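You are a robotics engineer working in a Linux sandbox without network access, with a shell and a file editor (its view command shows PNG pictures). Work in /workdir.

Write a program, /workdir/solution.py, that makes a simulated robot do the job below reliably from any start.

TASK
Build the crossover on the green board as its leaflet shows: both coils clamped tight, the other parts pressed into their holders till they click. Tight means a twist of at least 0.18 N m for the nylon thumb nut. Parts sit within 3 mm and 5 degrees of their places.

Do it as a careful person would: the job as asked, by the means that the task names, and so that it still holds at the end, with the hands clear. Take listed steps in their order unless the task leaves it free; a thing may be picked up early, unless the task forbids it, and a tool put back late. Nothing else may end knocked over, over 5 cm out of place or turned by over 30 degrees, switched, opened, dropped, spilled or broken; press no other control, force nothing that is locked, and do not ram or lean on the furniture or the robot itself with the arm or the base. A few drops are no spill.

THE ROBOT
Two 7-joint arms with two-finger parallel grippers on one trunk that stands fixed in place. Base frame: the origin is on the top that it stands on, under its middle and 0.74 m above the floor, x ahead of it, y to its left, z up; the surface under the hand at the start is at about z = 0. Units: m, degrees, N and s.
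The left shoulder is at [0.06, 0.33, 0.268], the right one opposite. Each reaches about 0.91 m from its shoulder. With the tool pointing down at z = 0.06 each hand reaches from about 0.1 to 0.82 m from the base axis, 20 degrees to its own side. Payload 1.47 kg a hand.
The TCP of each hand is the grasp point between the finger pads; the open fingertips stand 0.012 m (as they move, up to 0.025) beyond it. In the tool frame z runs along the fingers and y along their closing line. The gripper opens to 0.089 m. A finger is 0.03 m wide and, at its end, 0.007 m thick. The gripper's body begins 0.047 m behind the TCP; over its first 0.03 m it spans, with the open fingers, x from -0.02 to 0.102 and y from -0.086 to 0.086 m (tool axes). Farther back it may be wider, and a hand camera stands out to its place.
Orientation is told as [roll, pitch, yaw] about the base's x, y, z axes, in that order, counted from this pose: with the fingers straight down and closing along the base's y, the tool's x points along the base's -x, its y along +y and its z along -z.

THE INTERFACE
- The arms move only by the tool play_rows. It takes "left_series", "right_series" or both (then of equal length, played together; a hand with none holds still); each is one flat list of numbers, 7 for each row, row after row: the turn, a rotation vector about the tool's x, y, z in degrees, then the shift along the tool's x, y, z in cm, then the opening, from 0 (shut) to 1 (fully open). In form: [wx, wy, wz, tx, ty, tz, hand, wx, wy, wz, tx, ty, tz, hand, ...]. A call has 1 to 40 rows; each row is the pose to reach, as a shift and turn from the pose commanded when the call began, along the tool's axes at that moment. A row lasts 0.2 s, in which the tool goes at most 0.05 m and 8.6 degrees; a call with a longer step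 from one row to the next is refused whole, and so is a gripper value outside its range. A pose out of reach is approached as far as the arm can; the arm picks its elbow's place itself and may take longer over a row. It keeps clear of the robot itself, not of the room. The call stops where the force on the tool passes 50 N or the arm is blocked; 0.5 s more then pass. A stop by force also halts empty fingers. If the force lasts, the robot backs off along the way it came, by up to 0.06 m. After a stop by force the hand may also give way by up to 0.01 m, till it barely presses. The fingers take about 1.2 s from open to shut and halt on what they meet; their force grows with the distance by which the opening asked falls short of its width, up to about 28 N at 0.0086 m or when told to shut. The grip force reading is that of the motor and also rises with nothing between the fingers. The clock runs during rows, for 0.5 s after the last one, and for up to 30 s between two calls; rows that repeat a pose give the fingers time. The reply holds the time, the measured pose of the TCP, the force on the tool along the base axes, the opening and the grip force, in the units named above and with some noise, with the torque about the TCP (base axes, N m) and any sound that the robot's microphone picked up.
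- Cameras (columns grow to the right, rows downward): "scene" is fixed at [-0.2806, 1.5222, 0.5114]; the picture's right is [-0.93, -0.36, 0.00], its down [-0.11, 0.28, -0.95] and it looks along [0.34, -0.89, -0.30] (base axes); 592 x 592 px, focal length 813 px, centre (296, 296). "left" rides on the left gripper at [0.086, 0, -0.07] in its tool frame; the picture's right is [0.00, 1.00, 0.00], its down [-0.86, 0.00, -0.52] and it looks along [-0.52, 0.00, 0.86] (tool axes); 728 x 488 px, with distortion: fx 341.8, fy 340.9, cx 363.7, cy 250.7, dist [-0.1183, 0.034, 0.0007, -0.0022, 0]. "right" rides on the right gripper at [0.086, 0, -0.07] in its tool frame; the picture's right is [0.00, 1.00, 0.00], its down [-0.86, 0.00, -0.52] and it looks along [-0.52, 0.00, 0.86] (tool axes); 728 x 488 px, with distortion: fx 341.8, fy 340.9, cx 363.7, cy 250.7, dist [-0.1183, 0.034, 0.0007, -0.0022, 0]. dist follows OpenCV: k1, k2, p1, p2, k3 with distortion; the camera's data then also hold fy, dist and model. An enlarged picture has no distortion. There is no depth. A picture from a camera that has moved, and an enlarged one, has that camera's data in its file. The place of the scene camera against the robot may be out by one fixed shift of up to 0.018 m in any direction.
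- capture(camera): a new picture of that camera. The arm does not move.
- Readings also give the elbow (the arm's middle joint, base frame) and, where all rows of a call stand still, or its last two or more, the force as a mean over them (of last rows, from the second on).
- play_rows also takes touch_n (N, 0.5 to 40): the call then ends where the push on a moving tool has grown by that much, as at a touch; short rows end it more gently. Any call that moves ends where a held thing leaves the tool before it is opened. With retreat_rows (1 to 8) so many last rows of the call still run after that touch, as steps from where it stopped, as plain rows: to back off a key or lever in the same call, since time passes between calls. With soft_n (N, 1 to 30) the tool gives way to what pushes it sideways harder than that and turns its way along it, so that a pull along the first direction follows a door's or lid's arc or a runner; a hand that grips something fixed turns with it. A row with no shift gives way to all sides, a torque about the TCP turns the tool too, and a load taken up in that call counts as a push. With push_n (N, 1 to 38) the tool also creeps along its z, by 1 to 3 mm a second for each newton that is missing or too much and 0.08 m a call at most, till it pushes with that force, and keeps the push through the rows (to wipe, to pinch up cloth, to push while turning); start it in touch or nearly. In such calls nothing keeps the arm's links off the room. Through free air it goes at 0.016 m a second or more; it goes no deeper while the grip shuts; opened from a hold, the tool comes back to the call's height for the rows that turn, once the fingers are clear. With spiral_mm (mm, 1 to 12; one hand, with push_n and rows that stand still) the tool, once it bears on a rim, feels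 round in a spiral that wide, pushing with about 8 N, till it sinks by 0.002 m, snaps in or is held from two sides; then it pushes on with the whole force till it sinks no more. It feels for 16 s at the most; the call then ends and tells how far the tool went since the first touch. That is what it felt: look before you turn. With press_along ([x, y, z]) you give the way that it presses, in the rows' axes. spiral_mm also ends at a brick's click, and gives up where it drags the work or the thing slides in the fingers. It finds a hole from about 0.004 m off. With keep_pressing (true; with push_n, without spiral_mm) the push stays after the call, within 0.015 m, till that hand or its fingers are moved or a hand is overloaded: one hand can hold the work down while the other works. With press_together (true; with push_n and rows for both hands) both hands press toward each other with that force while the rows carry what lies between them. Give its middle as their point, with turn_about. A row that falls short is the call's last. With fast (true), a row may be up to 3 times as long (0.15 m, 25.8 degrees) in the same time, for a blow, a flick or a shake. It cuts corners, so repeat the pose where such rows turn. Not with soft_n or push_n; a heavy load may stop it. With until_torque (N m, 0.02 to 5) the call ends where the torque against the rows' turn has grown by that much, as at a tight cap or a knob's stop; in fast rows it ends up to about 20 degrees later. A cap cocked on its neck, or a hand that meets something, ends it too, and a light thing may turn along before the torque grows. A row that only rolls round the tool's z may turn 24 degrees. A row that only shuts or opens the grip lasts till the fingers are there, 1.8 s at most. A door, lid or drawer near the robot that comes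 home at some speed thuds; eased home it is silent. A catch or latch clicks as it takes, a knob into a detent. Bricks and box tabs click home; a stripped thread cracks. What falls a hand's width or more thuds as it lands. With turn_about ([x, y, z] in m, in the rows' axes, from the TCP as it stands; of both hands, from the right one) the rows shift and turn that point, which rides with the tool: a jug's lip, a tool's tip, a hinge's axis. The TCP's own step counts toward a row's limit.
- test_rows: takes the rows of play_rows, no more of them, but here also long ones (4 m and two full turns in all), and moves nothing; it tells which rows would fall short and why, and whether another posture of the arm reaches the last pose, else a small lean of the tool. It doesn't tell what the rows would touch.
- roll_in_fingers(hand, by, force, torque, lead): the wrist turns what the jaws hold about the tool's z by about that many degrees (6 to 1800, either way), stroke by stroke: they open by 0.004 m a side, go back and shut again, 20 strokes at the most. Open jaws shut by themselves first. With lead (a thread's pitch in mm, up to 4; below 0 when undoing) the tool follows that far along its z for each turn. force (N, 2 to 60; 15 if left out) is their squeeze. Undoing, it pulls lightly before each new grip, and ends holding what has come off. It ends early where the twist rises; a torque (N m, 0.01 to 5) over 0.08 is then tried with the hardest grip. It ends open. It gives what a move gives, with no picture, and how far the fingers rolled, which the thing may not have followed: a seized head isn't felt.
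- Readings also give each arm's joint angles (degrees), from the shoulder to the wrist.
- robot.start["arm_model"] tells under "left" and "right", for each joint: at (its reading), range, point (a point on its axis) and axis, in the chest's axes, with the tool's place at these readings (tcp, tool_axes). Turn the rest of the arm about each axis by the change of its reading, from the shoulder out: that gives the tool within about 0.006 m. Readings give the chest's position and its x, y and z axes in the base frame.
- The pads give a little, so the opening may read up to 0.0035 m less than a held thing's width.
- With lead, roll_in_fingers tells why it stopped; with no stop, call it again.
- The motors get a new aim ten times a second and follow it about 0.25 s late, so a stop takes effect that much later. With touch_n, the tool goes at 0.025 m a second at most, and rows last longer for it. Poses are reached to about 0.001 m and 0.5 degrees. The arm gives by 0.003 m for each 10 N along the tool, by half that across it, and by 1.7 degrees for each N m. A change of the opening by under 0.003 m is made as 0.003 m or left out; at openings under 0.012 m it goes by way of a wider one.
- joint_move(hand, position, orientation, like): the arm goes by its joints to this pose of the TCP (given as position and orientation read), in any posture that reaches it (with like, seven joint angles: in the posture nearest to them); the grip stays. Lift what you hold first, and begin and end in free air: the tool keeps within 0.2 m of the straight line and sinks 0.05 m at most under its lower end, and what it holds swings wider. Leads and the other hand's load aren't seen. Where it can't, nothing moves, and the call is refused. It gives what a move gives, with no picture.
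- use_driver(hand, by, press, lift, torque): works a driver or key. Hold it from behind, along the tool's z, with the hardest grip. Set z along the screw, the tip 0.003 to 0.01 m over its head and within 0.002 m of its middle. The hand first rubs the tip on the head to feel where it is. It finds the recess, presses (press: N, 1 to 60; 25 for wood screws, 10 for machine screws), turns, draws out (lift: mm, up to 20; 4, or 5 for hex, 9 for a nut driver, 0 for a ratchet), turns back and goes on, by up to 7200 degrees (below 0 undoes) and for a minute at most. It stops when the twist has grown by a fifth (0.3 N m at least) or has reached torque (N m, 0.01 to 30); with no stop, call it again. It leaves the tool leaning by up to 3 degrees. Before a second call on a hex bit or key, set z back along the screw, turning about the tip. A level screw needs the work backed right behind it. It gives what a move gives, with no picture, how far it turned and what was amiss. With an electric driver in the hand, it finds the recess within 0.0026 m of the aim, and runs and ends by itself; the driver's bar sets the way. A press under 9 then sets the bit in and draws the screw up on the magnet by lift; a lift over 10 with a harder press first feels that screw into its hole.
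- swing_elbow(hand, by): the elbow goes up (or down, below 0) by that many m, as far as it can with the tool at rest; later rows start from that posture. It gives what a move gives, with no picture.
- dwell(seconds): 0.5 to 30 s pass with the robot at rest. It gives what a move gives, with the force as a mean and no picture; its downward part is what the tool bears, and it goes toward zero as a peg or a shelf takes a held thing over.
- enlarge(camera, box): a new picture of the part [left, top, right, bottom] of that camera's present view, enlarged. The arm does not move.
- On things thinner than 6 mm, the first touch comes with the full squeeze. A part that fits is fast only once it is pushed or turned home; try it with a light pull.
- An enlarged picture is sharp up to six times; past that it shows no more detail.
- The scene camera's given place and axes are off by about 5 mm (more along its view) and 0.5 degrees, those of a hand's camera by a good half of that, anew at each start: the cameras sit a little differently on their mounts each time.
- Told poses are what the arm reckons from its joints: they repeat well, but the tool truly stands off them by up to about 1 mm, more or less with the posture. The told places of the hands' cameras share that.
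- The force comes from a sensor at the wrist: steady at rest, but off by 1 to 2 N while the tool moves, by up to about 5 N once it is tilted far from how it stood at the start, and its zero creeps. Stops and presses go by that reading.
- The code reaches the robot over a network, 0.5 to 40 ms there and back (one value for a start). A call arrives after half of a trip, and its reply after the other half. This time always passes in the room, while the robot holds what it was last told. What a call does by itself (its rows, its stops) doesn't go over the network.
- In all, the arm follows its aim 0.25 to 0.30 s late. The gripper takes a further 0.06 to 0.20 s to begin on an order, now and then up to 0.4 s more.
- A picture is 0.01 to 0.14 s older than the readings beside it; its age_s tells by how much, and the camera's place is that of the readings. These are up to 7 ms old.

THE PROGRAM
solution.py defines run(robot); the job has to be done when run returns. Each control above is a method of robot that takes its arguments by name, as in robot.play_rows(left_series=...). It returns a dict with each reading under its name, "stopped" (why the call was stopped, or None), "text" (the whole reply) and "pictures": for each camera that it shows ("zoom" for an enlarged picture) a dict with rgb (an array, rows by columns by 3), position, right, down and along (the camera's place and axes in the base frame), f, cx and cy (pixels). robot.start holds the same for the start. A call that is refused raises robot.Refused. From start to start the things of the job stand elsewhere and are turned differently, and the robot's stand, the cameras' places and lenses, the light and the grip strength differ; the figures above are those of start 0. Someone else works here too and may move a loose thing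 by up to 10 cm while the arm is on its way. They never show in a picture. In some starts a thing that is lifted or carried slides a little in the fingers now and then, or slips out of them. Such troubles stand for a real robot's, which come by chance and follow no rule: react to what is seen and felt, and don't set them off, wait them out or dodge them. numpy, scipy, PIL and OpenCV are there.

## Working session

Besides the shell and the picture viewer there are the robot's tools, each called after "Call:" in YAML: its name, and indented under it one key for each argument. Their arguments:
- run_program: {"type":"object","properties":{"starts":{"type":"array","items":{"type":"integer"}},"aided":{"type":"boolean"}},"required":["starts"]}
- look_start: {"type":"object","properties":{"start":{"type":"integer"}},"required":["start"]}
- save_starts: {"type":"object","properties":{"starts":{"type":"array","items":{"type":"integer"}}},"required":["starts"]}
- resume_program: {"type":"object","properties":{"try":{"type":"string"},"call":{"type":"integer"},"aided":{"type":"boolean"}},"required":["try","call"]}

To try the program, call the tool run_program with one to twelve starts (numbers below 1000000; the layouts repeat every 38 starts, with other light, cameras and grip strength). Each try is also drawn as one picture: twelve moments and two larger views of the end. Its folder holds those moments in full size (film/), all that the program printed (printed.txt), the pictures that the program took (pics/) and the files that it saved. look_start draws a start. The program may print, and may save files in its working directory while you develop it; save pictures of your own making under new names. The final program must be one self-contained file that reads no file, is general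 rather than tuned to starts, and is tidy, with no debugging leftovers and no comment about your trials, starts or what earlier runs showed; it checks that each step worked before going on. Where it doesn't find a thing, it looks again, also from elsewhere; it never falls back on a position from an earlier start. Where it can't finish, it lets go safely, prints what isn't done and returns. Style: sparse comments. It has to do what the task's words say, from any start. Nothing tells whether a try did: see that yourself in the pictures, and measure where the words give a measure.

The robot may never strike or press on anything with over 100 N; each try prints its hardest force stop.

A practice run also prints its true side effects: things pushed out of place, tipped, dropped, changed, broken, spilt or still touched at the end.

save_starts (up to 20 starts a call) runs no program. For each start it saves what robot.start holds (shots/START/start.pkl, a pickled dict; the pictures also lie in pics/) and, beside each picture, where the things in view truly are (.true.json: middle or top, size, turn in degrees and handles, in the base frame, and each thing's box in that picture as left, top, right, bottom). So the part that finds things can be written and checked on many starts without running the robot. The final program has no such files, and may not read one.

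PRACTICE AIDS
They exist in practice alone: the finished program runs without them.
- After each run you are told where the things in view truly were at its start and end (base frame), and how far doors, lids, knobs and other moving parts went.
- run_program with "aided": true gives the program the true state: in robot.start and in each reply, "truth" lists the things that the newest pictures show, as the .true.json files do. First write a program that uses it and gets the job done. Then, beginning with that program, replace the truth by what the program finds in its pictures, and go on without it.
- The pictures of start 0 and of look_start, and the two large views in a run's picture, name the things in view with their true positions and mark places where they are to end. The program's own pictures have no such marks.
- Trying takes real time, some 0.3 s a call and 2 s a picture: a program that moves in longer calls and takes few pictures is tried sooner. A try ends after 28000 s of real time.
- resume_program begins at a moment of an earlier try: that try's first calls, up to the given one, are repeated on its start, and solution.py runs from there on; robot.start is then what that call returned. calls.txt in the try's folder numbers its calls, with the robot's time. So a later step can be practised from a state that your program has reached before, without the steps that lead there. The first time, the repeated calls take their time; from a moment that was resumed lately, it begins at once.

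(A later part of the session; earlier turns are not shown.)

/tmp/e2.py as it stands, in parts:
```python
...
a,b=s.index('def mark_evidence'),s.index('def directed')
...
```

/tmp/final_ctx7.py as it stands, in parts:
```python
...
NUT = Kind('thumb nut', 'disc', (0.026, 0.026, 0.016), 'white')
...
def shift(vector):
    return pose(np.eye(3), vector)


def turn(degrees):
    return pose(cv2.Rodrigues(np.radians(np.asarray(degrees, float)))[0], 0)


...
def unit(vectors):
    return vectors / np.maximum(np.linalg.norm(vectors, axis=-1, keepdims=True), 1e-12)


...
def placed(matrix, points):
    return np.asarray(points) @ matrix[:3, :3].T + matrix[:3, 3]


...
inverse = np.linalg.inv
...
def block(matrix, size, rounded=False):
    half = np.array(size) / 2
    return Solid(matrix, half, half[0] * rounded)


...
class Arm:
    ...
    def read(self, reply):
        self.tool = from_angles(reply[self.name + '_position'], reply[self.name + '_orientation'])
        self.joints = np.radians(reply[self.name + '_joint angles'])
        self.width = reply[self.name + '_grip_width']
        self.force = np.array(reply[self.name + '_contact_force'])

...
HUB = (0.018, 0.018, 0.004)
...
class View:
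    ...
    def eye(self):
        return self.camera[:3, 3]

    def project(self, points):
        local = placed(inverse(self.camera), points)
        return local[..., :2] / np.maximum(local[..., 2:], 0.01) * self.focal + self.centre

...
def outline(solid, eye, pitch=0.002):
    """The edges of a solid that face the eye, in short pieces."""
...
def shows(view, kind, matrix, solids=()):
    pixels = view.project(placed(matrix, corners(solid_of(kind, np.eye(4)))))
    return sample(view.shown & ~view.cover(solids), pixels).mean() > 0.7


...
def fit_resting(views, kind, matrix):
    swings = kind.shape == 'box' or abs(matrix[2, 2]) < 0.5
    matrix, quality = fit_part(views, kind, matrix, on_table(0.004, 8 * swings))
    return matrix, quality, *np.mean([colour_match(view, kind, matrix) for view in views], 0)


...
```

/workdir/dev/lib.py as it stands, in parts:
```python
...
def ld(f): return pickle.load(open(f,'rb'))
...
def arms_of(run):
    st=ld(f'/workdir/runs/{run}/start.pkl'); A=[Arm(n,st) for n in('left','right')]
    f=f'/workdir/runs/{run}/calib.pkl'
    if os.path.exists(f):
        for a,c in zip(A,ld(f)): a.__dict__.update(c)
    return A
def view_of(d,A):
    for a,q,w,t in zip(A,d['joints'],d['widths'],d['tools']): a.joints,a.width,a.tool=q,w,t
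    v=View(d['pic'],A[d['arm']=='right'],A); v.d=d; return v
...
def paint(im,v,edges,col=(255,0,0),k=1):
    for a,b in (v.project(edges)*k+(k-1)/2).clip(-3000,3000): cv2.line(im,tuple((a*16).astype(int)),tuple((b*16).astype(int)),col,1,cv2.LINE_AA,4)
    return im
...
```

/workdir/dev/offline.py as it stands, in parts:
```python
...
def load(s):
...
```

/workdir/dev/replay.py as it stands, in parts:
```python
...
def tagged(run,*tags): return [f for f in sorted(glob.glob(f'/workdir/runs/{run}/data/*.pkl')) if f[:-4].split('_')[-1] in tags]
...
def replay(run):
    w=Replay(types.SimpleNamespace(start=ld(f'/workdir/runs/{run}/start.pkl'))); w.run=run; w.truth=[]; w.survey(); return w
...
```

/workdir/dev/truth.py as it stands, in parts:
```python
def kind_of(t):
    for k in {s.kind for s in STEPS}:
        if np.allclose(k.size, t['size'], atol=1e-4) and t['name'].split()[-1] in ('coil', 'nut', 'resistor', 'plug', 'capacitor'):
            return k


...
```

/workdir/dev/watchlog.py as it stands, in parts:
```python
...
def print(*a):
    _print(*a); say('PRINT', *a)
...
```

```bash
cd /workdir && cat dev/lib.py dev/crop.py dev/cans.py dev/truth.py; ls runs/034_start130/data | tr '\n' ' '
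```

```text
# offline access to the program's sources
import os;os.environ['OMP_NUM_THREADS']='1';os.environ['OPENBLAS_NUM_THREADS']='1'
import sys,pickle,time,json,types,glob
sys.path.insert(0,'/workdir')
for _f in ('src/a_head.py','src/b_arm.py','src/c_vision.py','src/d_motion.py','src/e_plan.py','src/f_watch.py','dev/truth.py'):
    if os.path.exists('/workdir/'+_f): exec(compile(open('/workdir/'+_f).read(),'/workdir/'+_f,'exec'))
from vl import show
np.set_printoptions(precision=3,suppress=True,linewidth=170)
def ld(f): return pickle.load(open(f,'rb'))
def proj(p,T,P):
    q=placed(inverse(T),P); x=q[...,0]/q[...,2]; y=q[...,1]/q[...,2]
    if 'dist' in p:
        k1,k2,p1,p2,k3=p['dist']; r=x*x+y*y; s=1+r*(k1+r*(k2+r*k3))
        x,y=x*s+2*p1*x*y+p2*(r+2*x*x),y*s+p1*(r+2*y*y)+2*p2*x*y
    return np.stack([p['f']*x+p['cx'],p.get('fy',p['f'])*y+p['cy']],-1),q[...,2]
def wire(S):
    h=S.half
    if S.round:
        a=np.linspace(0,2*np.pi,25);L=[np.c_[h[0]*np.cos(a),h[0]*np.sin(a),a*0+z] for z in(-h[2],h[2])]
        L+=[np.linspace((h[0]*c,h[0]*s,-h[2]),(h[0]*c,h[0]*s,h[2]),12) for c,s in((1,0),(0,1),(-1,0),(0,-1))]
    else:
        L=[]
        for ax in range(3):
            for s,t in product((1,-1),(1,-1)):
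                a=np.roll([1,s,t],ax)*h;b=np.roll([-1,s,t],ax)*h;L.append(np.linspace(a,b,10))
    return [placed(S.pose,l) for l in L]
def draw(im,p,T,lines,col=(255,0,0)):
    for l in lines:
        uv,z=proj(p,T,l);ok=(z>.03)&(abs(uv-364).max(1)<700)
        for a,b,o in zip(uv,uv[1:],ok&np.roll(ok,-1)):
            if o: cv2.line(im,tuple((a*16).astype(int)),tuple((b*16).astype(int)),col,1,cv2.LINE_AA,4)
def ortho(p,T,c,half,z,res):
    xs=c[0]+np.arange(half[0],-half[0],-res); ys=c[1]+np.arange(half[1],-half[1],-res)
    A,B=np.meshgrid(xs,ys,indexing='ij'); uv,d=proj(p,T,np.stack([A,B,A*0+z],-1)); uv[d<.02]=-9
    return cv2.remap(p['rgb'],*uv.astype(np.float32).transpose(2,0,1),cv2.INTER_LINEAR)
INDEX=ld('/workdir/dev/index.pkl')
STARTS=sorted({i[0].split('/')[3] for i in INDEX},key=lambda s:int(s.split('start')[1]))
def files(run,*tags,arm=None,kind=None): return [i[0] for i in INDEX if f'/{run}/' in i[0] and i[1] in tags and arm in(None,i[3]) and kind in(None,i[2])]
def arms_of(run):
    st=ld(f'/workdir/runs/{run}/start.pkl'); A=[Arm(n,st) for n in('left','right')]
    f=f'/workdir/runs/{run}/calib.pkl'
    if os.path.exists(f):
        for a,c in zip(A,ld(f)): a.__dict__.update(c)
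    return A
def view_of(d,A):
    for a,q,w,t in zip(A,d['joints'],d['widths'],d['tools']): a.joints,a.width,a.tool=q,w,t
    v=View(d['pic'],A[d['arm']=='right'],A); v.d=d; return v
def seen_of(run): return json.load(open(f'/workdir/runs/{run}/seen.json'))
def true_board(run): return shift((*[t for t in seen_of(run) if t['name']=='crossover board'][0]['centre'][:2],BOARD_TOP))
def rgb(v): return v.rgb.copy()
def paint(im,v,edges,col=(255,0,0),k=1):
    for a,b in (v.project(edges)*k+(k-1)/2).clip(-3000,3000): cv2.line(im,tuple((a*16).astype(int)),tuple((b*16).astype(int)),col,1,cv2.LINE_AA,4)
    return im
KINDS={s.kind.name:s.kind for s in STEPS}
# crops around the guessed part in data/*.pkl pictures: crop.py RUN n n n ...
import os,sys,glob,pickle,cv2,numpy as np
ims=[]
for n in sys.argv[2:]:
    d=pickle.load(open(glob.glob(f'/workdir/runs/{sys.argv[1]}/data/{int(n):03d}_*')[0],'rb')); p=d['pic']
    q=d['guess'][:3,3]-np.array(p['position']); x,y,z=(q@np.array(p[k]) for k in('right','down','along')); u,v=p['cx']+p['f']*x/z,p['cy']+p['f']*y/z
    im=cv2.getRectSubPix(np.ascontiguousarray(p['rgb'][:,:,::-1]),(int(os.environ.get("S",110)),)*2,(u,v)); im=cv2.resize(im,(330,330),interpolation=cv2.INTER_CUBIC); cv2.putText(im,n,(4,16),0,.55,(0,0,255),2); ims.append(im)
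cv2.imwrite('/workdir/view/a.jpg',np.hstack(ims))
exec(open('/workdir/dev/replay.py').read().split("if __name__")[0])
def can_data(tags):
    for run in sorted(os.path.basename(r) for r in glob.glob('/workdir/runs/0*') if os.path.exists(r+'/calib.pkl') and int(os.path.basename(r)[:3])>=25):
        A=arms_of(run)
        for f in tagged(run,*tags):
            if int(os.path.basename(f)[:3])<45: continue
            d=ld(f); kind=KINDS[d['kind']]
            if kind.shape!='can': continue
            for a,m in zip(A,d['mounts']): a.mount=m
            t=min([x for x in d['truth'] if kind_of(x) is kind],key=lambda x:np.linalg.norm(d['guess'][:3,3]-x['centre']),default=None)
            yield run,os.path.basename(f)[:3],kind,d,A,t

def kind_of(t):
    for k in {s.kind for s in STEPS}:
        if np.allclose(k.size, t['size'], atol=1e-4) and t['name'].split()[-1] in ('coil', 'nut', 'resistor', 'plug', 'capacitor'):
            return k


def pose_of(t):
    P = shift(t['centre']) @ turn(t['yaw'] * Z)
    if kind_of(t).shape == 'disc' and not 20 < t['tilt'] < 160:
        return P
    return P @ turn(t['tilt'] * X)


def leaflet_of(t):
    return shift((*t['centre'][:2], 0)) @ turn((t['yaw'] + 90) * Z) @ shift(-0.0965 * X)

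000_survey.pkl 001_survey.pkl 002_survey.pkl 003_survey.pkl 004_survey.pkl 005_survey.pkl 006_survey.pkl 007_survey.pkl 008_survey.pkl 009_survey.pkl 010_survey.pkl 011_survey.pkl 012_survey.pkl 013_survey.pkl 014_board.pkl 015_board.pkl 016_board.pkl 017_board.pkl 018_board.pkl 019_board.pkl 020_sight.pkl 021_search.pkl 022_sight.pkl 023_seat.pkl 024_sight.pkl 025_search.pkl 026_sight.pkl 027_seat.pkl 028_sight.pkl 029_search.pkl 030_sight.pkl 031_seat.pkl 032_held.pkl 033_sight.pkl 034_seat.pkl 035_held.pkl 036_sight.pkl 037_seat.pkl 038_held.pkl 039_sight.pkl 040_seat.pkl 041_held.pkl 042_sight.pkl 043_seat.pkl 044_search.pkl 045_search.pkl 046_search.pkl 047_search.pkl 048_search.pkl 049_search.pkl 050_search.pkl 051_search.pkl 052_search.pkl 053_search.pkl 054_search.pkl 055_search.pkl 056_search.pkl 057_search.pkl 058_search.pkl 059_search.pkl 060_search.pkl 061_search.pkl 062_sight.pkl 063_seat.pkl 064_seat.pkl 065_held.pkl 066_search.pkl 067_search.pkl 068_search.pkl 069_search.pkl 070_search.pkl 071_search.pkl 072_search.pkl 073_search.pkl 074_search.pkl 075_search.pkl 076_search.pkl 077_search.pkl 078_search.pkl 079_search.pkl 080_search.pkl 081_search.pkl 082_search.pkl 083_search.pkl 084_sight.pkl 085_seat.pkl 086_seat.pkl 087_held.pkl 088_search.pkl 089_search.pkl 090_search.pkl 091_search.pkl 092_search.pkl 093_search.pkl 094_search.pkl 095_search.pkl 096_search.pkl 097_search.pkl 098_search.pkl 099_search.pkl 100_search.pkl 101_search.pkl 102_search.pkl 103_search.pkl 104_search.pkl 105_search.pkl 106_sight.pkl 107_held.pkl 
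```

```bash
cd /workdir && S=90 python3 dev/crop.py 034_start130 28 30 33 31 62 && cp view/a.jpg /tmp/a1.jpg && ls runs/034_start143/data | sed -n 28,40p | tr '\n' ' '; S=90 python3 dev/crop.py 034_start143 28 30 33 31 32 && python3 -c "
import cv2,numpy as np
cv2.imwrite('view/a.jpg',np.vstack([cv2.imread('/tmp/a1.jpg'),cv2.imread('view/a.jpg')]))"
```

```text
027_seat.pkl 028_sight.pkl 029_search.pkl 030_search.pkl 031_sight.pkl 032_seat.pkl 033_held.pkl 034_sight.pkl 035_seat.pkl 036_seat.pkl 037_held.pkl 038_sight.pkl 039_seat.pkl 
```

View /workdir/view/a.jpg

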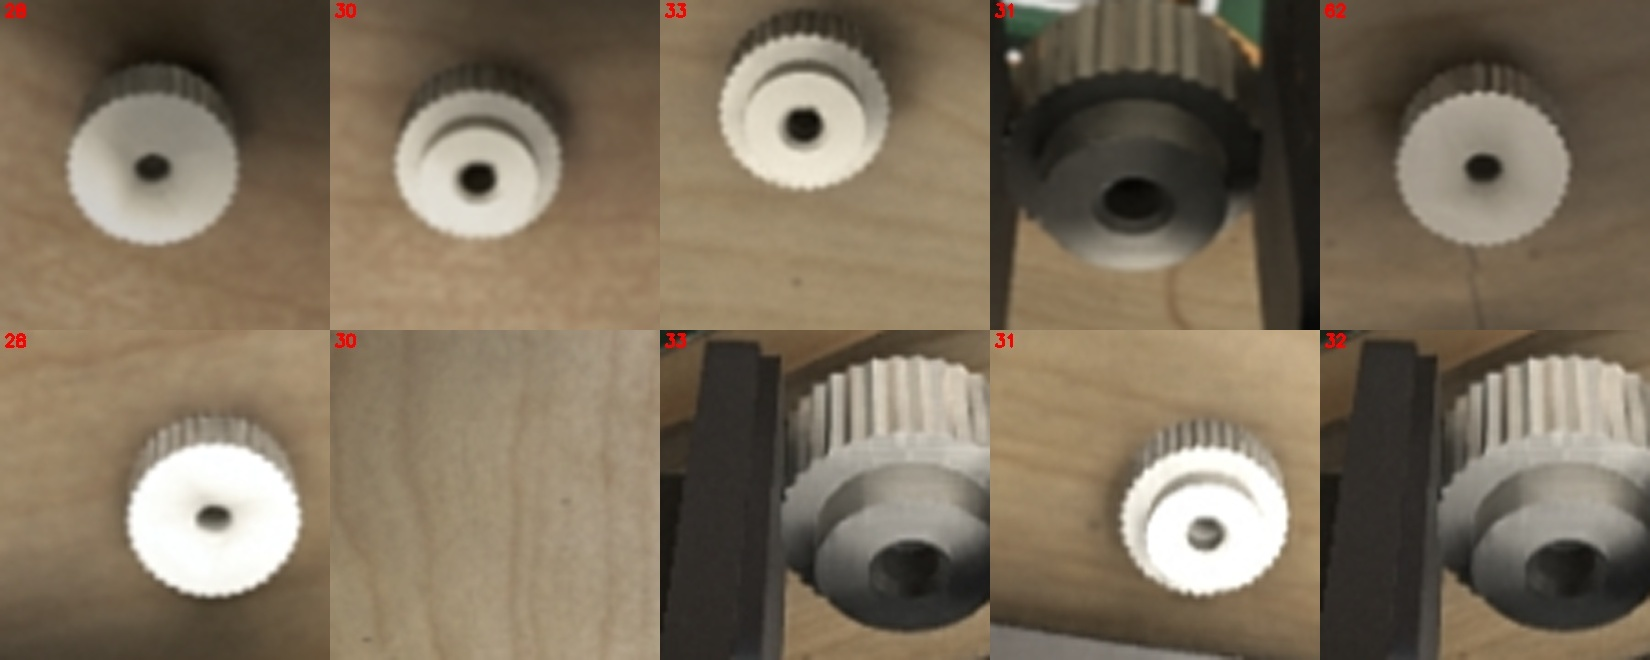

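```bash
cd /workdir && grep -E "STEP|PRINT|DROPPED|SEARCH|FOUND|accept|pic " runs/034_start134/log.txt | sed 's/  */ /g' | cut -c1-300 | sed -n 20,70p; echo; grep -E "STEP|PRINT|DROPPED|SEARCH|FOUND|accept|pic " runs/034_start129/log.txt | sed 's/  */ /g' | cut -c1-300 | awk '/thumb nut cpu/{p=1} p' | head -40; cat dev/sheet.py; cat dev/replay.py dev/world.py
```

```text
 pic 19 board
STEP L1 large coil cpu 20
 pic 20 sight
 accept large coil merit 0.79 sure inf err [0.2 0.4 0. ] dz0 dy0 tilt 0/0 
 DROPPED
PRINT L1: the large coil slipped out of the left hand
 SEARCH large coil [420.1 265.9 98.8]
 pic 21 search
 pic 22 search
 accept large coil merit 0.59 sure inf err [-0.1 0.6 0. ] dz0 dy0 tilt 0/0 MOVED 87
 FOUND [427.9 249.6 14. ] err [-0.1 0.6 0. ] dz0 dy0 tilt 0/0 {'name': 'large coil', 'centre': [0.428, 0.249, 0.014], 'size': [0.058, 0.058, 0.028], 'yaw': -48.0, 'tilt': 0, 'foot_top_z': [0.0, 0.028]}
 pic 23 sight
 accept large coil merit 0.65 sure inf err [0.2 1. 0. ] dz0 dy0 tilt 0/0 
 pic 24 seat
STEP L2 small coil cpu 23
 pic 25 sight
 accept small coil merit 0.80 sure inf err [1. 0.6 0. ] dz0 dy0 tilt 0/0 
 DROPPED
PRINT L2: the small coil slipped out of the left hand
 SEARCH small coil [435.1 48.6 95. ]
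 pic 26 search
 pic 27 search
 pic 28 search
 pic 29 search
 pic 30 search
 pic 31 search
 pic 32 search
 pic 33 search
 pic 34 search
 pic 35 search
 pic 36 search
 pic 37 search
 pic 38 search
 pic 39 search
 pic 40 search
 pic 41 search
 pic 42 search
 pic 43 search
 NOTFOUND [435.1 48.6 95. ] err [12.1 1.6 79. ] dz15 dy0 tilt 15/16 BIGERR {'name': 'small coil', 'centre': [0.423, 0.047, 0.016], 'size': [0.044, 0.044, 0.02], 'yaw': -161.0, 'tilt': 16, 'foot_top_z': [-0.002, 0.033]}
PRINT Stopped: the small coil is not to be seen. Not done: small coil at L2, thumb nut at L1, thumb nut at L2, white resistor at R1, green resistor at R2, plug at IN, plug at OUT, red capacitor at C3, yellow capacitor at C4, blue capacitor at C1, black capacitor at C2

STEP L1 thumb nut cpu 26
 pic 30 sight
 accept thumb nut merit 0.72 sure inf err [-0.2 0.6 0. ] dz0 dy0 tilt 0/0 
 DROPPED
PRINT L1: the thumb nut slipped out of the left hand
 SEARCH thumb nut [ 440.8 -124.3 93.1]
 pic 31 search
 pic 32 search
 pic 33 search
 accept thumb nut merit 0.44 sure inf err [-296.7 -221.7 0. ] dz0 dy0 tilt 0/0 BIGERR MOVED 539
 FOUND [-87.7 -60.7 8. ] err [-296.7 -221.7 0. ] dz0 dy0 tilt 0/0 BIGERR {'name': 'nylon thumb nut', 'centre': [0.209, 0.161, 0.008], 'size': [0.026, 0.026, 0.016], 'yaw': -58.0, 'tilt': 0, 'foot_top_z': [0.0, 0.016]}
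 pic 34 sight
 accept thumb nut merit 0.79 sure inf err [-0. 0.3 0. ] dz0 dy0 tilt 0/0 
 pic 35 seat
STEP L2 thumb nut cpu 30
 pic 36 sight
PRINT L2: the thumb nut is no longer where it was
 SEARCH thumb nut [-87.7 -60.7 8. ]
 pic 37 search
 pic 38 search
 pic 39 search
 pic 40 search
 pic 41 search
 pic 42 search
 pic 43 search
 pic 44 search
 pic 45 search
 pic 46 search
 pic 47 search
 pic 48 search
 pic 49 search
 pic 50 search
 pic 51 search
 pic 52 search
 pic 53 search
 pic 54 search
 accept thumb nut merit 0.52 sure inf err [ 0.2 -0.9 0. ] dz179 dy0 tilt 90/90 MOVED 667
 FOUND [ 410.2 -504.9 13. ] err [ 0.2 -0.9 0. ] dz179 dy0 tilt 90/90 {'name': 'nylon thumb nut', 'centre': [0.41, -0.504, 0.013], 'size': [0.026, 0.026, 0.016], 'yaw': -104.0, 'tilt': 90, 'foot_top_z': [-0.005, 0.031]}
PRINT L2: no way to take hold of the thumb nut
 SEARCH thumb nut [ 410.2 -504.9 13. ]
import sys,glob,cv2,numpy as np,os
run,a,b=sys.argv[1],int(sys.argv[2]),int(sys.argv[3]); cols=int(sys.argv[4]) if len(sys.argv)>4 else 4
fs=[f for f in sorted(glob.glob(f'/workdir/runs/{run}/pics/*.png')) if a<=int(os.path.basename(f).split('_')[0])<=b]
w=1456//cols; h=w*488//728; ims=[]
for f in fs:
    im=cv2.resize(cv2.imread(f),(w,h),interpolation=cv2.INTER_AREA); cv2.putText(im,os.path.basename(f)[:-4],(4,16),0,.55,(0,0,255),2); ims.append(im)
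while len(ims)%cols: ims.append(ims[0]*0)
cv2.imwrite('/workdir/view/a.jpg',np.vstack([np.hstack(ims[i:i+cols]) for i in range(0,len(ims),cols)]))
# replays the survey's computing on recorded pictures
exec(open('/workdir/dev/lib.py').read())
import resource
def rss(): return resource.getrusage(resource.RUSAGE_SELF).ru_maxrss//1024
def tagged(run,*tags): return [f for f in sorted(glob.glob(f'/workdir/runs/{run}/data/*.pkl')) if f[:-4].split('_')[-1] in tags]
class Replay(Watcher):
    def move(self,*a,**k): pass
    def look_round(self,swing=0): return [self.mk(f) for f in tagged(self.run,'survey')] if not swing else []
    def mk(self,f):
        v=view_of(ld(f),self.arms); self.truth+=v.d['truth'] or []; del v.d; return v
    def look_at_board(self,arm,yaw):
        if yaw!=90: return []
        return [v for v in map(self.mk,tagged(self.run,'board')) if v.arm is arm]
def replay(run):
    w=Replay(types.SimpleNamespace(start=ld(f'/workdir/runs/{run}/start.pkl'))); w.run=run; w.truth=[]; w.survey(); return w
if __name__=='__main__':
    print('base',rss())
    for run in sys.argv[1:]:
        t0=time.process_time(); w=replay(run); out=[]
        for t in w.things:
            T=min([x for x in w.truth if kind_of(x) is t.kind],key=lambda x:np.linalg.norm(t.pose[:3,3]-x['centre']),default=None)
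            out.append('LOST' if t.lost else '%.1f/%.0f'%(1000*np.linalg.norm(t.pose[:3,3]-T['centre']),t.surety) if T else '?')
        print(run,'cpu %.0f rss %d'%(time.process_time()-t0,rss()),w.board[:2,3]*1000,' '.join(out),flush=True)
# a planner on the world that a run's survey built
exec(open('/workdir/dev/replay.py').read().split("if __name__")[0])
def world(run,done=0):
    w=Watcher(types.SimpleNamespace(start=ld(f'/workdir/runs/{run}/start.pkl'))); d=ld(f'/workdir/runs/{run}/world.pkl')
    w.scenery=[Solid(*s) for s in d['scenery']]; w.clutter=Clutter.__new__(Clutter); w.clutter.__dict__.update(d['clutter']); w.board=d['board']; w.floor=0
    w.things=[Thing(KINDS[n],p,lost=l,surety=s) for n,p,l,s in d['things']]
    for t,s in list(zip(w.things,STEPS))[:done]: t.seated,t.pose=True,seat_pose(w.board,s)
    for a in w.arms: a.joints=a.rest
    return w
def heightmap(w):
    H=w.clutter.heights[::-1,::-1]; return cv2.resize(cv2.applyColorMap(np.uint8(H/.3*255),cv2.COLORMAP_JET),None,fx=6,fy=6,interpolation=0)
def plain_view(w,run,name):
    """View of a picture in pics/ of a run without logs"""
    p=json.load(open(f'/workdir/runs/{run}/pics/{name}.json')); p['rgb']=cv2.imread(f'/workdir/runs/{run}/pics/{name}.png')[:,:,::-1].copy()
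    a=w.arms['right' in name]; u,_,v=np.linalg.svd(np.column_stack([p['right'],p['down'],p['along']])); a.tool=pose(u@v,p['position'])@inverse(CAMERA_MOUNT)
    q=a.postures(a.tool[None])[0]; a.joints=q[np.argmin(a.awkwardness(q))]; a.width=OPEN
    return View(p,a,w.arms)
```

```bash
cd /workdir && cat > dev/at.py <<'E'
# crops around a base-frame point in data/*.pkl pictures that show it: at.py RUN x y z from to
import os,sys,glob,pickle,cv2,numpy as np
run=sys.argv[1]; P=np.array(sys.argv[2:5],float); ims=[]
for n in range(int(sys.argv[5]),int(sys.argv[6])+1):
    d=pickle.load(open(glob.glob(f'/workdir/runs/{run}/data/{n:03d}_*')[0],'rb')); p=d['pic']
    q=P-np.array(p['position']); x,y,z=(q@np.array(p[k]) for k in('right','down','along')); r=(x*x+y*y)/z/z; s=1-.118*r+.034*r*r; u,v=p['cx']+p['f']*s*x/z,p['cy']+p['f']*s*y/z
    if z<0 or not(0<u<728 and 0<v<488): continue
    im=cv2.getRectSubPix(np.ascontiguousarray(p['rgb'][:,:,::-1]),(int(os.environ.get("S",140)),)*2,(u,v)); im=cv2.resize(im,(300,300),interpolation=cv2.INTER_CUBIC); cv2.putText(im,str(n),(4,16),0,.55,(0,0,255),2); ims.append(im)
ims=ims[:int(os.environ.get('N',5))]
while len(ims)%5: ims.append(ims[0]*0)
cv2.imwrite('/workdir/view/a.jpg',np.vstack([np.hstack(ims[i:i+5]) for i in range(0,len(ims),5)]))
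E
python3 dev/at.py 034_start134 .423 .047 .016 26 43; cp view/a.jpg /tmp/a1.jpg; python3 dev/at.py 034_start129 .41 -.504 .013 37 60; cp view/a.jpg /tmp/a2.jpg;  python3 dev/at.py 034_start129 -.088 -.061 .008 31 40; python3 -c "
import cv2,numpy as np
cv2.imwrite('view/a.jpg',np.vstack([cv2.imread('/tmp/a1.jpg'),cv2.imread('/tmp/a2.jpg'),cv2.imread('view/a.jpg')]))"
```

```text
(no output)
```

View /workdir/view/a.jpg

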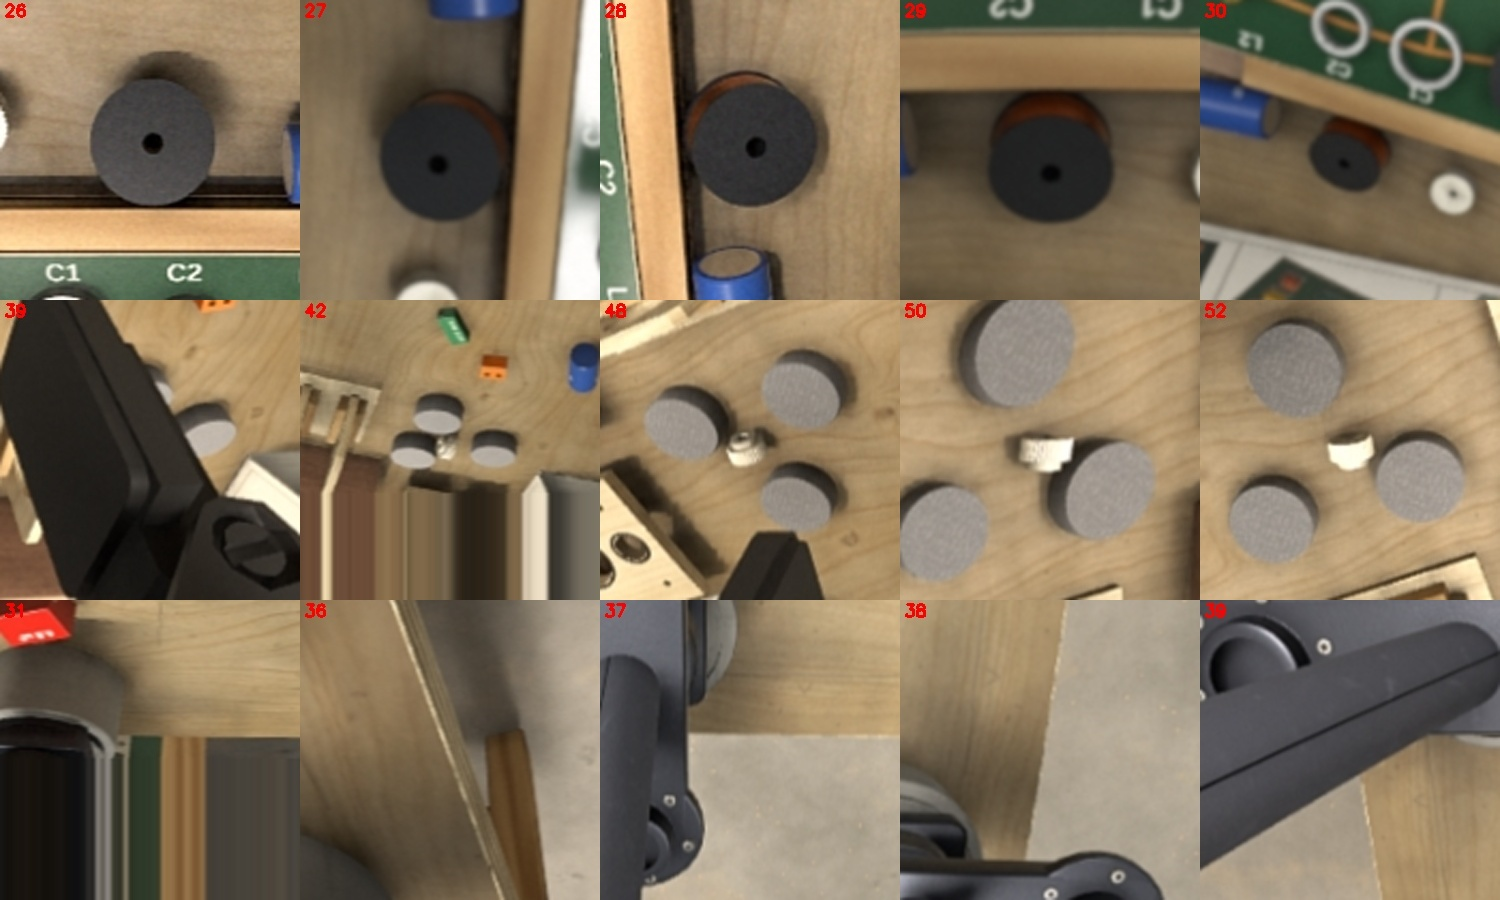

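```bash
cd /workdir && cp -r src /tmp/src_ctx7 && cat > /tmp/n1.py <<'E'
exec(open('/workdir/dev/replay.py').read().split("if __name__")[0])
old_edges=part_edges
def part_edges(kind, matrix, eye, plain):
    e=old_edges(kind,matrix,eye,plain)
    local=placed(inverse(matrix),eye)
    if kind is NUT and unit(local)[2]<0.5:
        hub=outline(block(shift(-(kind.size[2]-HUB[2])/2*Z),HUB,True),local)
        e=np.vstack([e,placed(matrix,hub)])
    return e
_f=fittings
def fittings(kind): return _f(kind)[:2] if kind is NUT else _f(kind)
runs=sorted(os.path.basename(r) for r in glob.glob('/workdir/runs/03*') if os.path.exists(r+'/calib.pkl'))
for run in runs[::-1]:
    A=arms_of(run); out=[]
    for f in tagged(run,'sight','search'):
        d=ld(f)
        if d['kind']!='thumb nut': continue
        for a,m in zip(A,d['mounts']): a.mount=m
        v=view_of(d,A)
        for t in d['truth'] or []:
            if kind_of(t) is not NUT or t['centre'][2]>.02: continue
            P=shift(t['centre'])@turn(t['yaw']*Z)@turn(t['tilt']*X)
            dist=np.linalg.norm(v.eye-P[:3,3])
            if dist>(.45 if t['tilt'] else .25) or not shows(v,NUT,P): continue
            P=shift((.001,-.001,0))@P
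            q=[fit_resting([v],NUT,P@fl)[1] for fl in (np.eye(4),turn(180*X))]
            out.append('%s%s t%d d%.0f %.2f/%.2f%s'%(os.path.basename(f)[:3],d['tag'][:2],t['tilt'],dist*100,*q,' WRONG' if q[1]>q[0] else ''))
    print(run,' | '.join(out),flush=True)
E
time python3 /tmp/n1.py
```

```text
034_start143 028si t0 d20 0.54/0.22 | 030se t180 d29 0.51/0.54 WRONG | 031si t180 d20 0.47/0.54 WRONG | 058si t0 d19 0.56/0.24 | 079si t0 d20 0.53/0.23 | 099si t0 d20 0.53/0.24 | 103si t0 d20 0.52/0.18 | 107si t0 d20 0.51/0.19
034_start137 028si t0 d21 0.55/0.29 | 030si t0 d20 0.59/0.28 | 032si t0 d18 0.57/0.30 | 033se t180 d35 0.49/0.59 WRONG | 034si t180 d19 0.53/0.63 WRONG | 040si t180 d19 0.52/0.56 WRONG
034_start134 
034_start130 028si t0 d20 0.61/0.24 | 029se t180 d28 0.46/0.59 WRONG | 030si t180 d20 0.49/0.56 WRONG | 033si t180 d19 0.50/0.58 WRONG | 039si t180 d20 0.50/0.56 WRONG | 042si t180 d20 0.51/0.59 WRONG | 062si t0 d20 0.57/0.26 | 084si t0 d20 0.59/0.29 | 106si t0 d20 0.61/0.28
034_start129 030si t0 d19 0.55/0.21 | 034si t0 d19 0.61/0.27 | 052se t90 d45 0.40/0.36 | 055se t90 d27 0.35/0.34 | 056se t90 d27 0.36/0.35 | 057se t90 d27 0.35/0.35 | 058se t90 d27 0.36/0.35 | 059se t90 d27 0.36/0.35 | 060se t90 d27 0.36/0.35 | 061se t90 d27 0.35/0.35 | 062se t90 d27 0.36/0.35 | 063se t90 d27 0.36/0.35 | 064se t90 d27 0.36/0.35 | 065se t90 d27 0.36/0.35 | 066se t90 d27 0.36/0.35 | 067se t90 d27 0.36/0.35 | 068se t90 d27 0.36/0.35 | 069se t90 d27 0.36/0.35 | 070se t90 d27 0.35/0.35 | 071se t90 d27 0.36/0.35 | 072se t90 d27 0.36/0.35 | 073se t90 d27 0.36/0.35 | 074se t90 d27 0.36/0.35 | 075se t90 d27 0.36/0.35 | 076se t90 d27 0.36/0.35
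033_start98 024si t0 d19 0.59/0.25 | 026si t0 d19 0.50/0.21 | 029si t0 d19 0.56/0.26
033_start96 024si t0 d20 0.59/0.28 | 026si t0 d19 0.52/0.21
033_start95 024si t0 d20 0.55/0.26 | 026si t0 d20 0.54/0.23
033_start125 024si t0 d19 0.59/0.26 | 024si t0 d19 0.48/0.22 | 026si t0 d19 0.61/0.26 | 029si t0 d19 0.56/0.23
033_start123 024si t0 d19 0.54/0.23 | 026si t0 d19 0.58/0.26
033_start117 024si t0 d19 0.59/0.27 | 026si t0 d19 0.58/0.36 | 028si t0 d19 0.53/0.22
033_start114 024si t0 d19 0.57/0.24 | 026si t0 d19 0.53/0.24
033_start102 026si t0 d19 0.55/0.24 | 028si t0 d19 0.58/0.29 | 030si t0 d19 0.55/0.24
032_start93 024si t0 d19 0.57/0.25 | 027si t0 d19 0.56/0.26 | 029si t0 d19 0.54/0.24 | 030si t0 d20 0.56/0.24 | 031si t0 d20 0.55/0.24 | 032si t0 d20 0.55/0.24 | 033si t0 d20 0.53/0.21 | 034si t0 d20 0.60/0.24 | 035si t0 d20 0.60/0.24 | 036si t0 d20 0.59/0.21 | 039si t0 d20 0.61/0.29
032_start92 024si t0 d19 0.58/0.25 | 026si t0 d19 0.53/0.25
032_start91 024si t0 d19 0.55/0.25 | 026si t0 d19 0.59/0.28
032_start88 025si t0 d20 0.55/0.25 | 027si t0 d20 0.58/0.23
032_start86 024si t0 d19 0.60/0.27 | 026si t0 d19 0.58/0.25 | 027si t0 d22 0.56/0.29 | 028si t0 d18 0.45/0.25 | 029si t0 d18 0.44/0.24 | 030si t0 d18 0.47/0.27 | 031si t0 d18 0.52/0.29 | 032si t0 d18 0.53/0.31 | 033si t0 d19 0.50/0.27 | 034si t0 d19 0.51/0.28 | 035si t0 d18 0.55/0.33 | 036si t0 d19 0.46/0.25 | 037si t0 d18 0.44/0.24 | 038si t0 d18 0.44/0.24 | 039si t0 d19 0.41/0.23 | 041si t0 d19 0.50/0.17
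032_start84 024si t0 d20 0.55/0.24 | 026si t0 d20 0.56/0.27
032_start83 024si t0 d20 0.60/0.30 | 026si t0 d20 0.58/0.26
032_start82 026si t0 d20 0.55/0.25 | 028si t0 d18 0.54/0.24 | 030si t0 d19 0.55/0.28 | 032si t0 d18 0.51/0.24
031_start82 025si t0 d20 0.60/0.26 | 027si t0 d18 0.54/0.27
031_start81 024si t0 d19 0.57/0.26 | 026si t0 d20 0.55/0.27 | 028si t0 d19 0.53/0.23
031_start80 024si t0 d19 0.59/0.26 | 025si t0 d17 0.54/0.29 | 026si t0 d19 0.56/0.25 | 028si t0 d19 0.49/0.23
031_start79 026si t0 d19 0.56/0.27 | 028si t0 d19 0.53/0.35 | 029si t0 d18 0.52/0.34 | 031si t0 d19 0.52/0.21
031_start78 024si t0 d19 0.49/0.19 | 026si t0 d19 0.53/0.23
031_start77 026si t0 d20 0.59/0.27 | 028si t0 d21 0.55/0.25 | 030si t0 d20 0.64/0.30
031_start76 024si t0 d19 0.57/0.24 | 026si t0 d19 0.54/0.23
031_start27 027si t0 d20 0.52/0.22 | 029si t0 d21 0.57/0.28 | 031si t0 d20 0.52/0.24
real	0m52.318s
user	0m47.290s
sys	0m8.503s
```

```bash
cd /workdir && python3 - <<'E'
s=open('/tmp/n1.py').read()
s=s.replace("        e=np.vstack([e,placed(matrix,hub)])","        hub=hub[hub.mean(1)[:,:2]@local[:2]>0]\n        e=np.vstack([e,placed(matrix,hub)])")
s=s.replace("'/workdir/runs/03*'","'/workdir/runs/03[24]*'").replace("            P=shift((.001","            if '129' in run and int(os.path.basename(f)[:3])>56: continue\n            P=shift((.001")
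open('/tmp/n1.py','w').write(s)
E
time python3 /tmp/n1.py; python3 - <<'E'
exec(open('/tmp/n1.py').read().split("runs=sorted")[0])
run='034_start129';A=arms_of(run);ims=[]
for n in (48,50,52,55):
    d=ld(glob.glob(f'/workdir/runs/{run}/data/{n:03d}_*')[0])
    for a,m in zip(A,d['mounts']): a.mount=m
    v=view_of(d,A); P=shift((.41,-.504,.013))@turn(-104*Z)@turn(90*X); col=[]
    for fl in (np.eye(4),turn(180*X)):
        M,q,*_=fit_resting([v],NUT,P@fl); k=8; c=v.project(P[:3,3]).astype(int)
        im=cv2.resize(v.rgb,None,fx=k,fy=k,interpolation=cv2.INTER_CUBIC); paint(im,v,part_edges(NUT,M,v.eye,True),k=k)
        im=im[(c[1]-22)*k:(c[1]+22)*k,(c[0]-22)*k:(c[0]+22)*k].copy(); cv2.putText(im,'%.2f'%q,(4,20),0,.7,(0,0,255),2); col.append(im)
    ims.append(np.vstack(col))
cv2.imwrite('/workdir/view/a.jpg',np.hstack(ims)[:,:,::-1])
E
```

```text
034_start143 028si t0 d20 0.54/0.25 | 030se t180 d29 0.55/0.54 | 031si t180 d20 0.53/0.54 WRONG | 058si t0 d19 0.56/0.28 | 079si t0 d20 0.53/0.27 | 099si t0 d20 0.53/0.28 | 103si t0 d20 0.52/0.20 | 107si t0 d20 0.51/0.23
034_start137 028si t0 d21 0.55/0.33 | 030si t0 d20 0.59/0.31 | 032si t0 d18 0.57/0.28 | 033se t180 d35 0.55/0.59 WRONG | 034si t180 d19 0.59/0.63 WRONG | 040si t180 d19 0.56/0.56
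034_start134 
034_start130 028si t0 d20 0.61/0.24 | 029se t180 d28 0.52/0.59 WRONG | 030si t180 d20 0.55/0.56 WRONG | 033si t180 d19 0.56/0.58 WRONG | 039si t180 d20 0.56/0.56 WRONG | 042si t180 d20 0.57/0.59 WRONG | 062si t0 d20 0.57/0.29 | 084si t0 d20 0.59/0.33 | 106si t0 d20 0.61/0.32
034_start129 030si t0 d19 0.55/0.24 | 034si t0 d19 0.61/0.30 | 052se t90 d45 0.41/0.41 | 055se t90 d27 0.32/0.39 WRONG | 056se t90 d27 0.34/0.40 WRONG
032_start93 024si t0 d19 0.57/0.28 | 027si t0 d19 0.56/0.29 | 029si t0 d19 0.54/0.27 | 030si t0 d20 0.56/0.28 | 031si t0 d20 0.55/0.27 | 032si t0 d20 0.55/0.28 | 033si t0 d20 0.53/0.25 | 034si t0 d20 0.60/0.27 | 035si t0 d20 0.60/0.26 | 036si t0 d20 0.59/0.20 | 039si t0 d20 0.61/0.33
032_start92 024si t0 d19 0.58/0.30 | 026si t0 d19 0.53/0.28
032_start91 024si t0 d19 0.55/0.28 | 026si t0 d19 0.59/0.32
032_start88 025si t0 d20 0.55/0.28 | 027si t0 d20 0.58/0.27
032_start86 024si t0 d19 0.60/0.31 | 026si t0 d19 0.58/0.28 | 027si t0 d22 0.56/0.27 | 028si t0 d18 0.45/0.21 | 029si t0 d18 0.44/0.22 | 030si t0 d18 0.47/0.24 | 031si t0 d18 0.52/0.26 | 032si t0 d18 0.53/0.28 | 033si t0 d19 0.50/0.24 | 034si t0 d19 0.51/0.25 | 035si t0 d18 0.55/0.30 | 036si t0 d19 0.46/0.22 | 037si t0 d18 0.44/0.22 | 038si t0 d18 0.44/0.21 | 039si t0 d19 0.41/0.22 | 041si t0 d19 0.50/0.19
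032_start84 024si t0 d20 0.55/0.28 | 026si t0 d20 0.56/0.31
032_start83 024si t0 d20 0.60/0.34 | 026si t0 d20 0.58/0.26
032_start82 026si t0 d20 0.55/0.26 | 028si t0 d18 0.54/0.27 | 030si t0 d19 0.55/0.32 | 032si t0 d18 0.51/0.28
real	0m33.968s
user	0m34.027s
sys	0m4.015s
```

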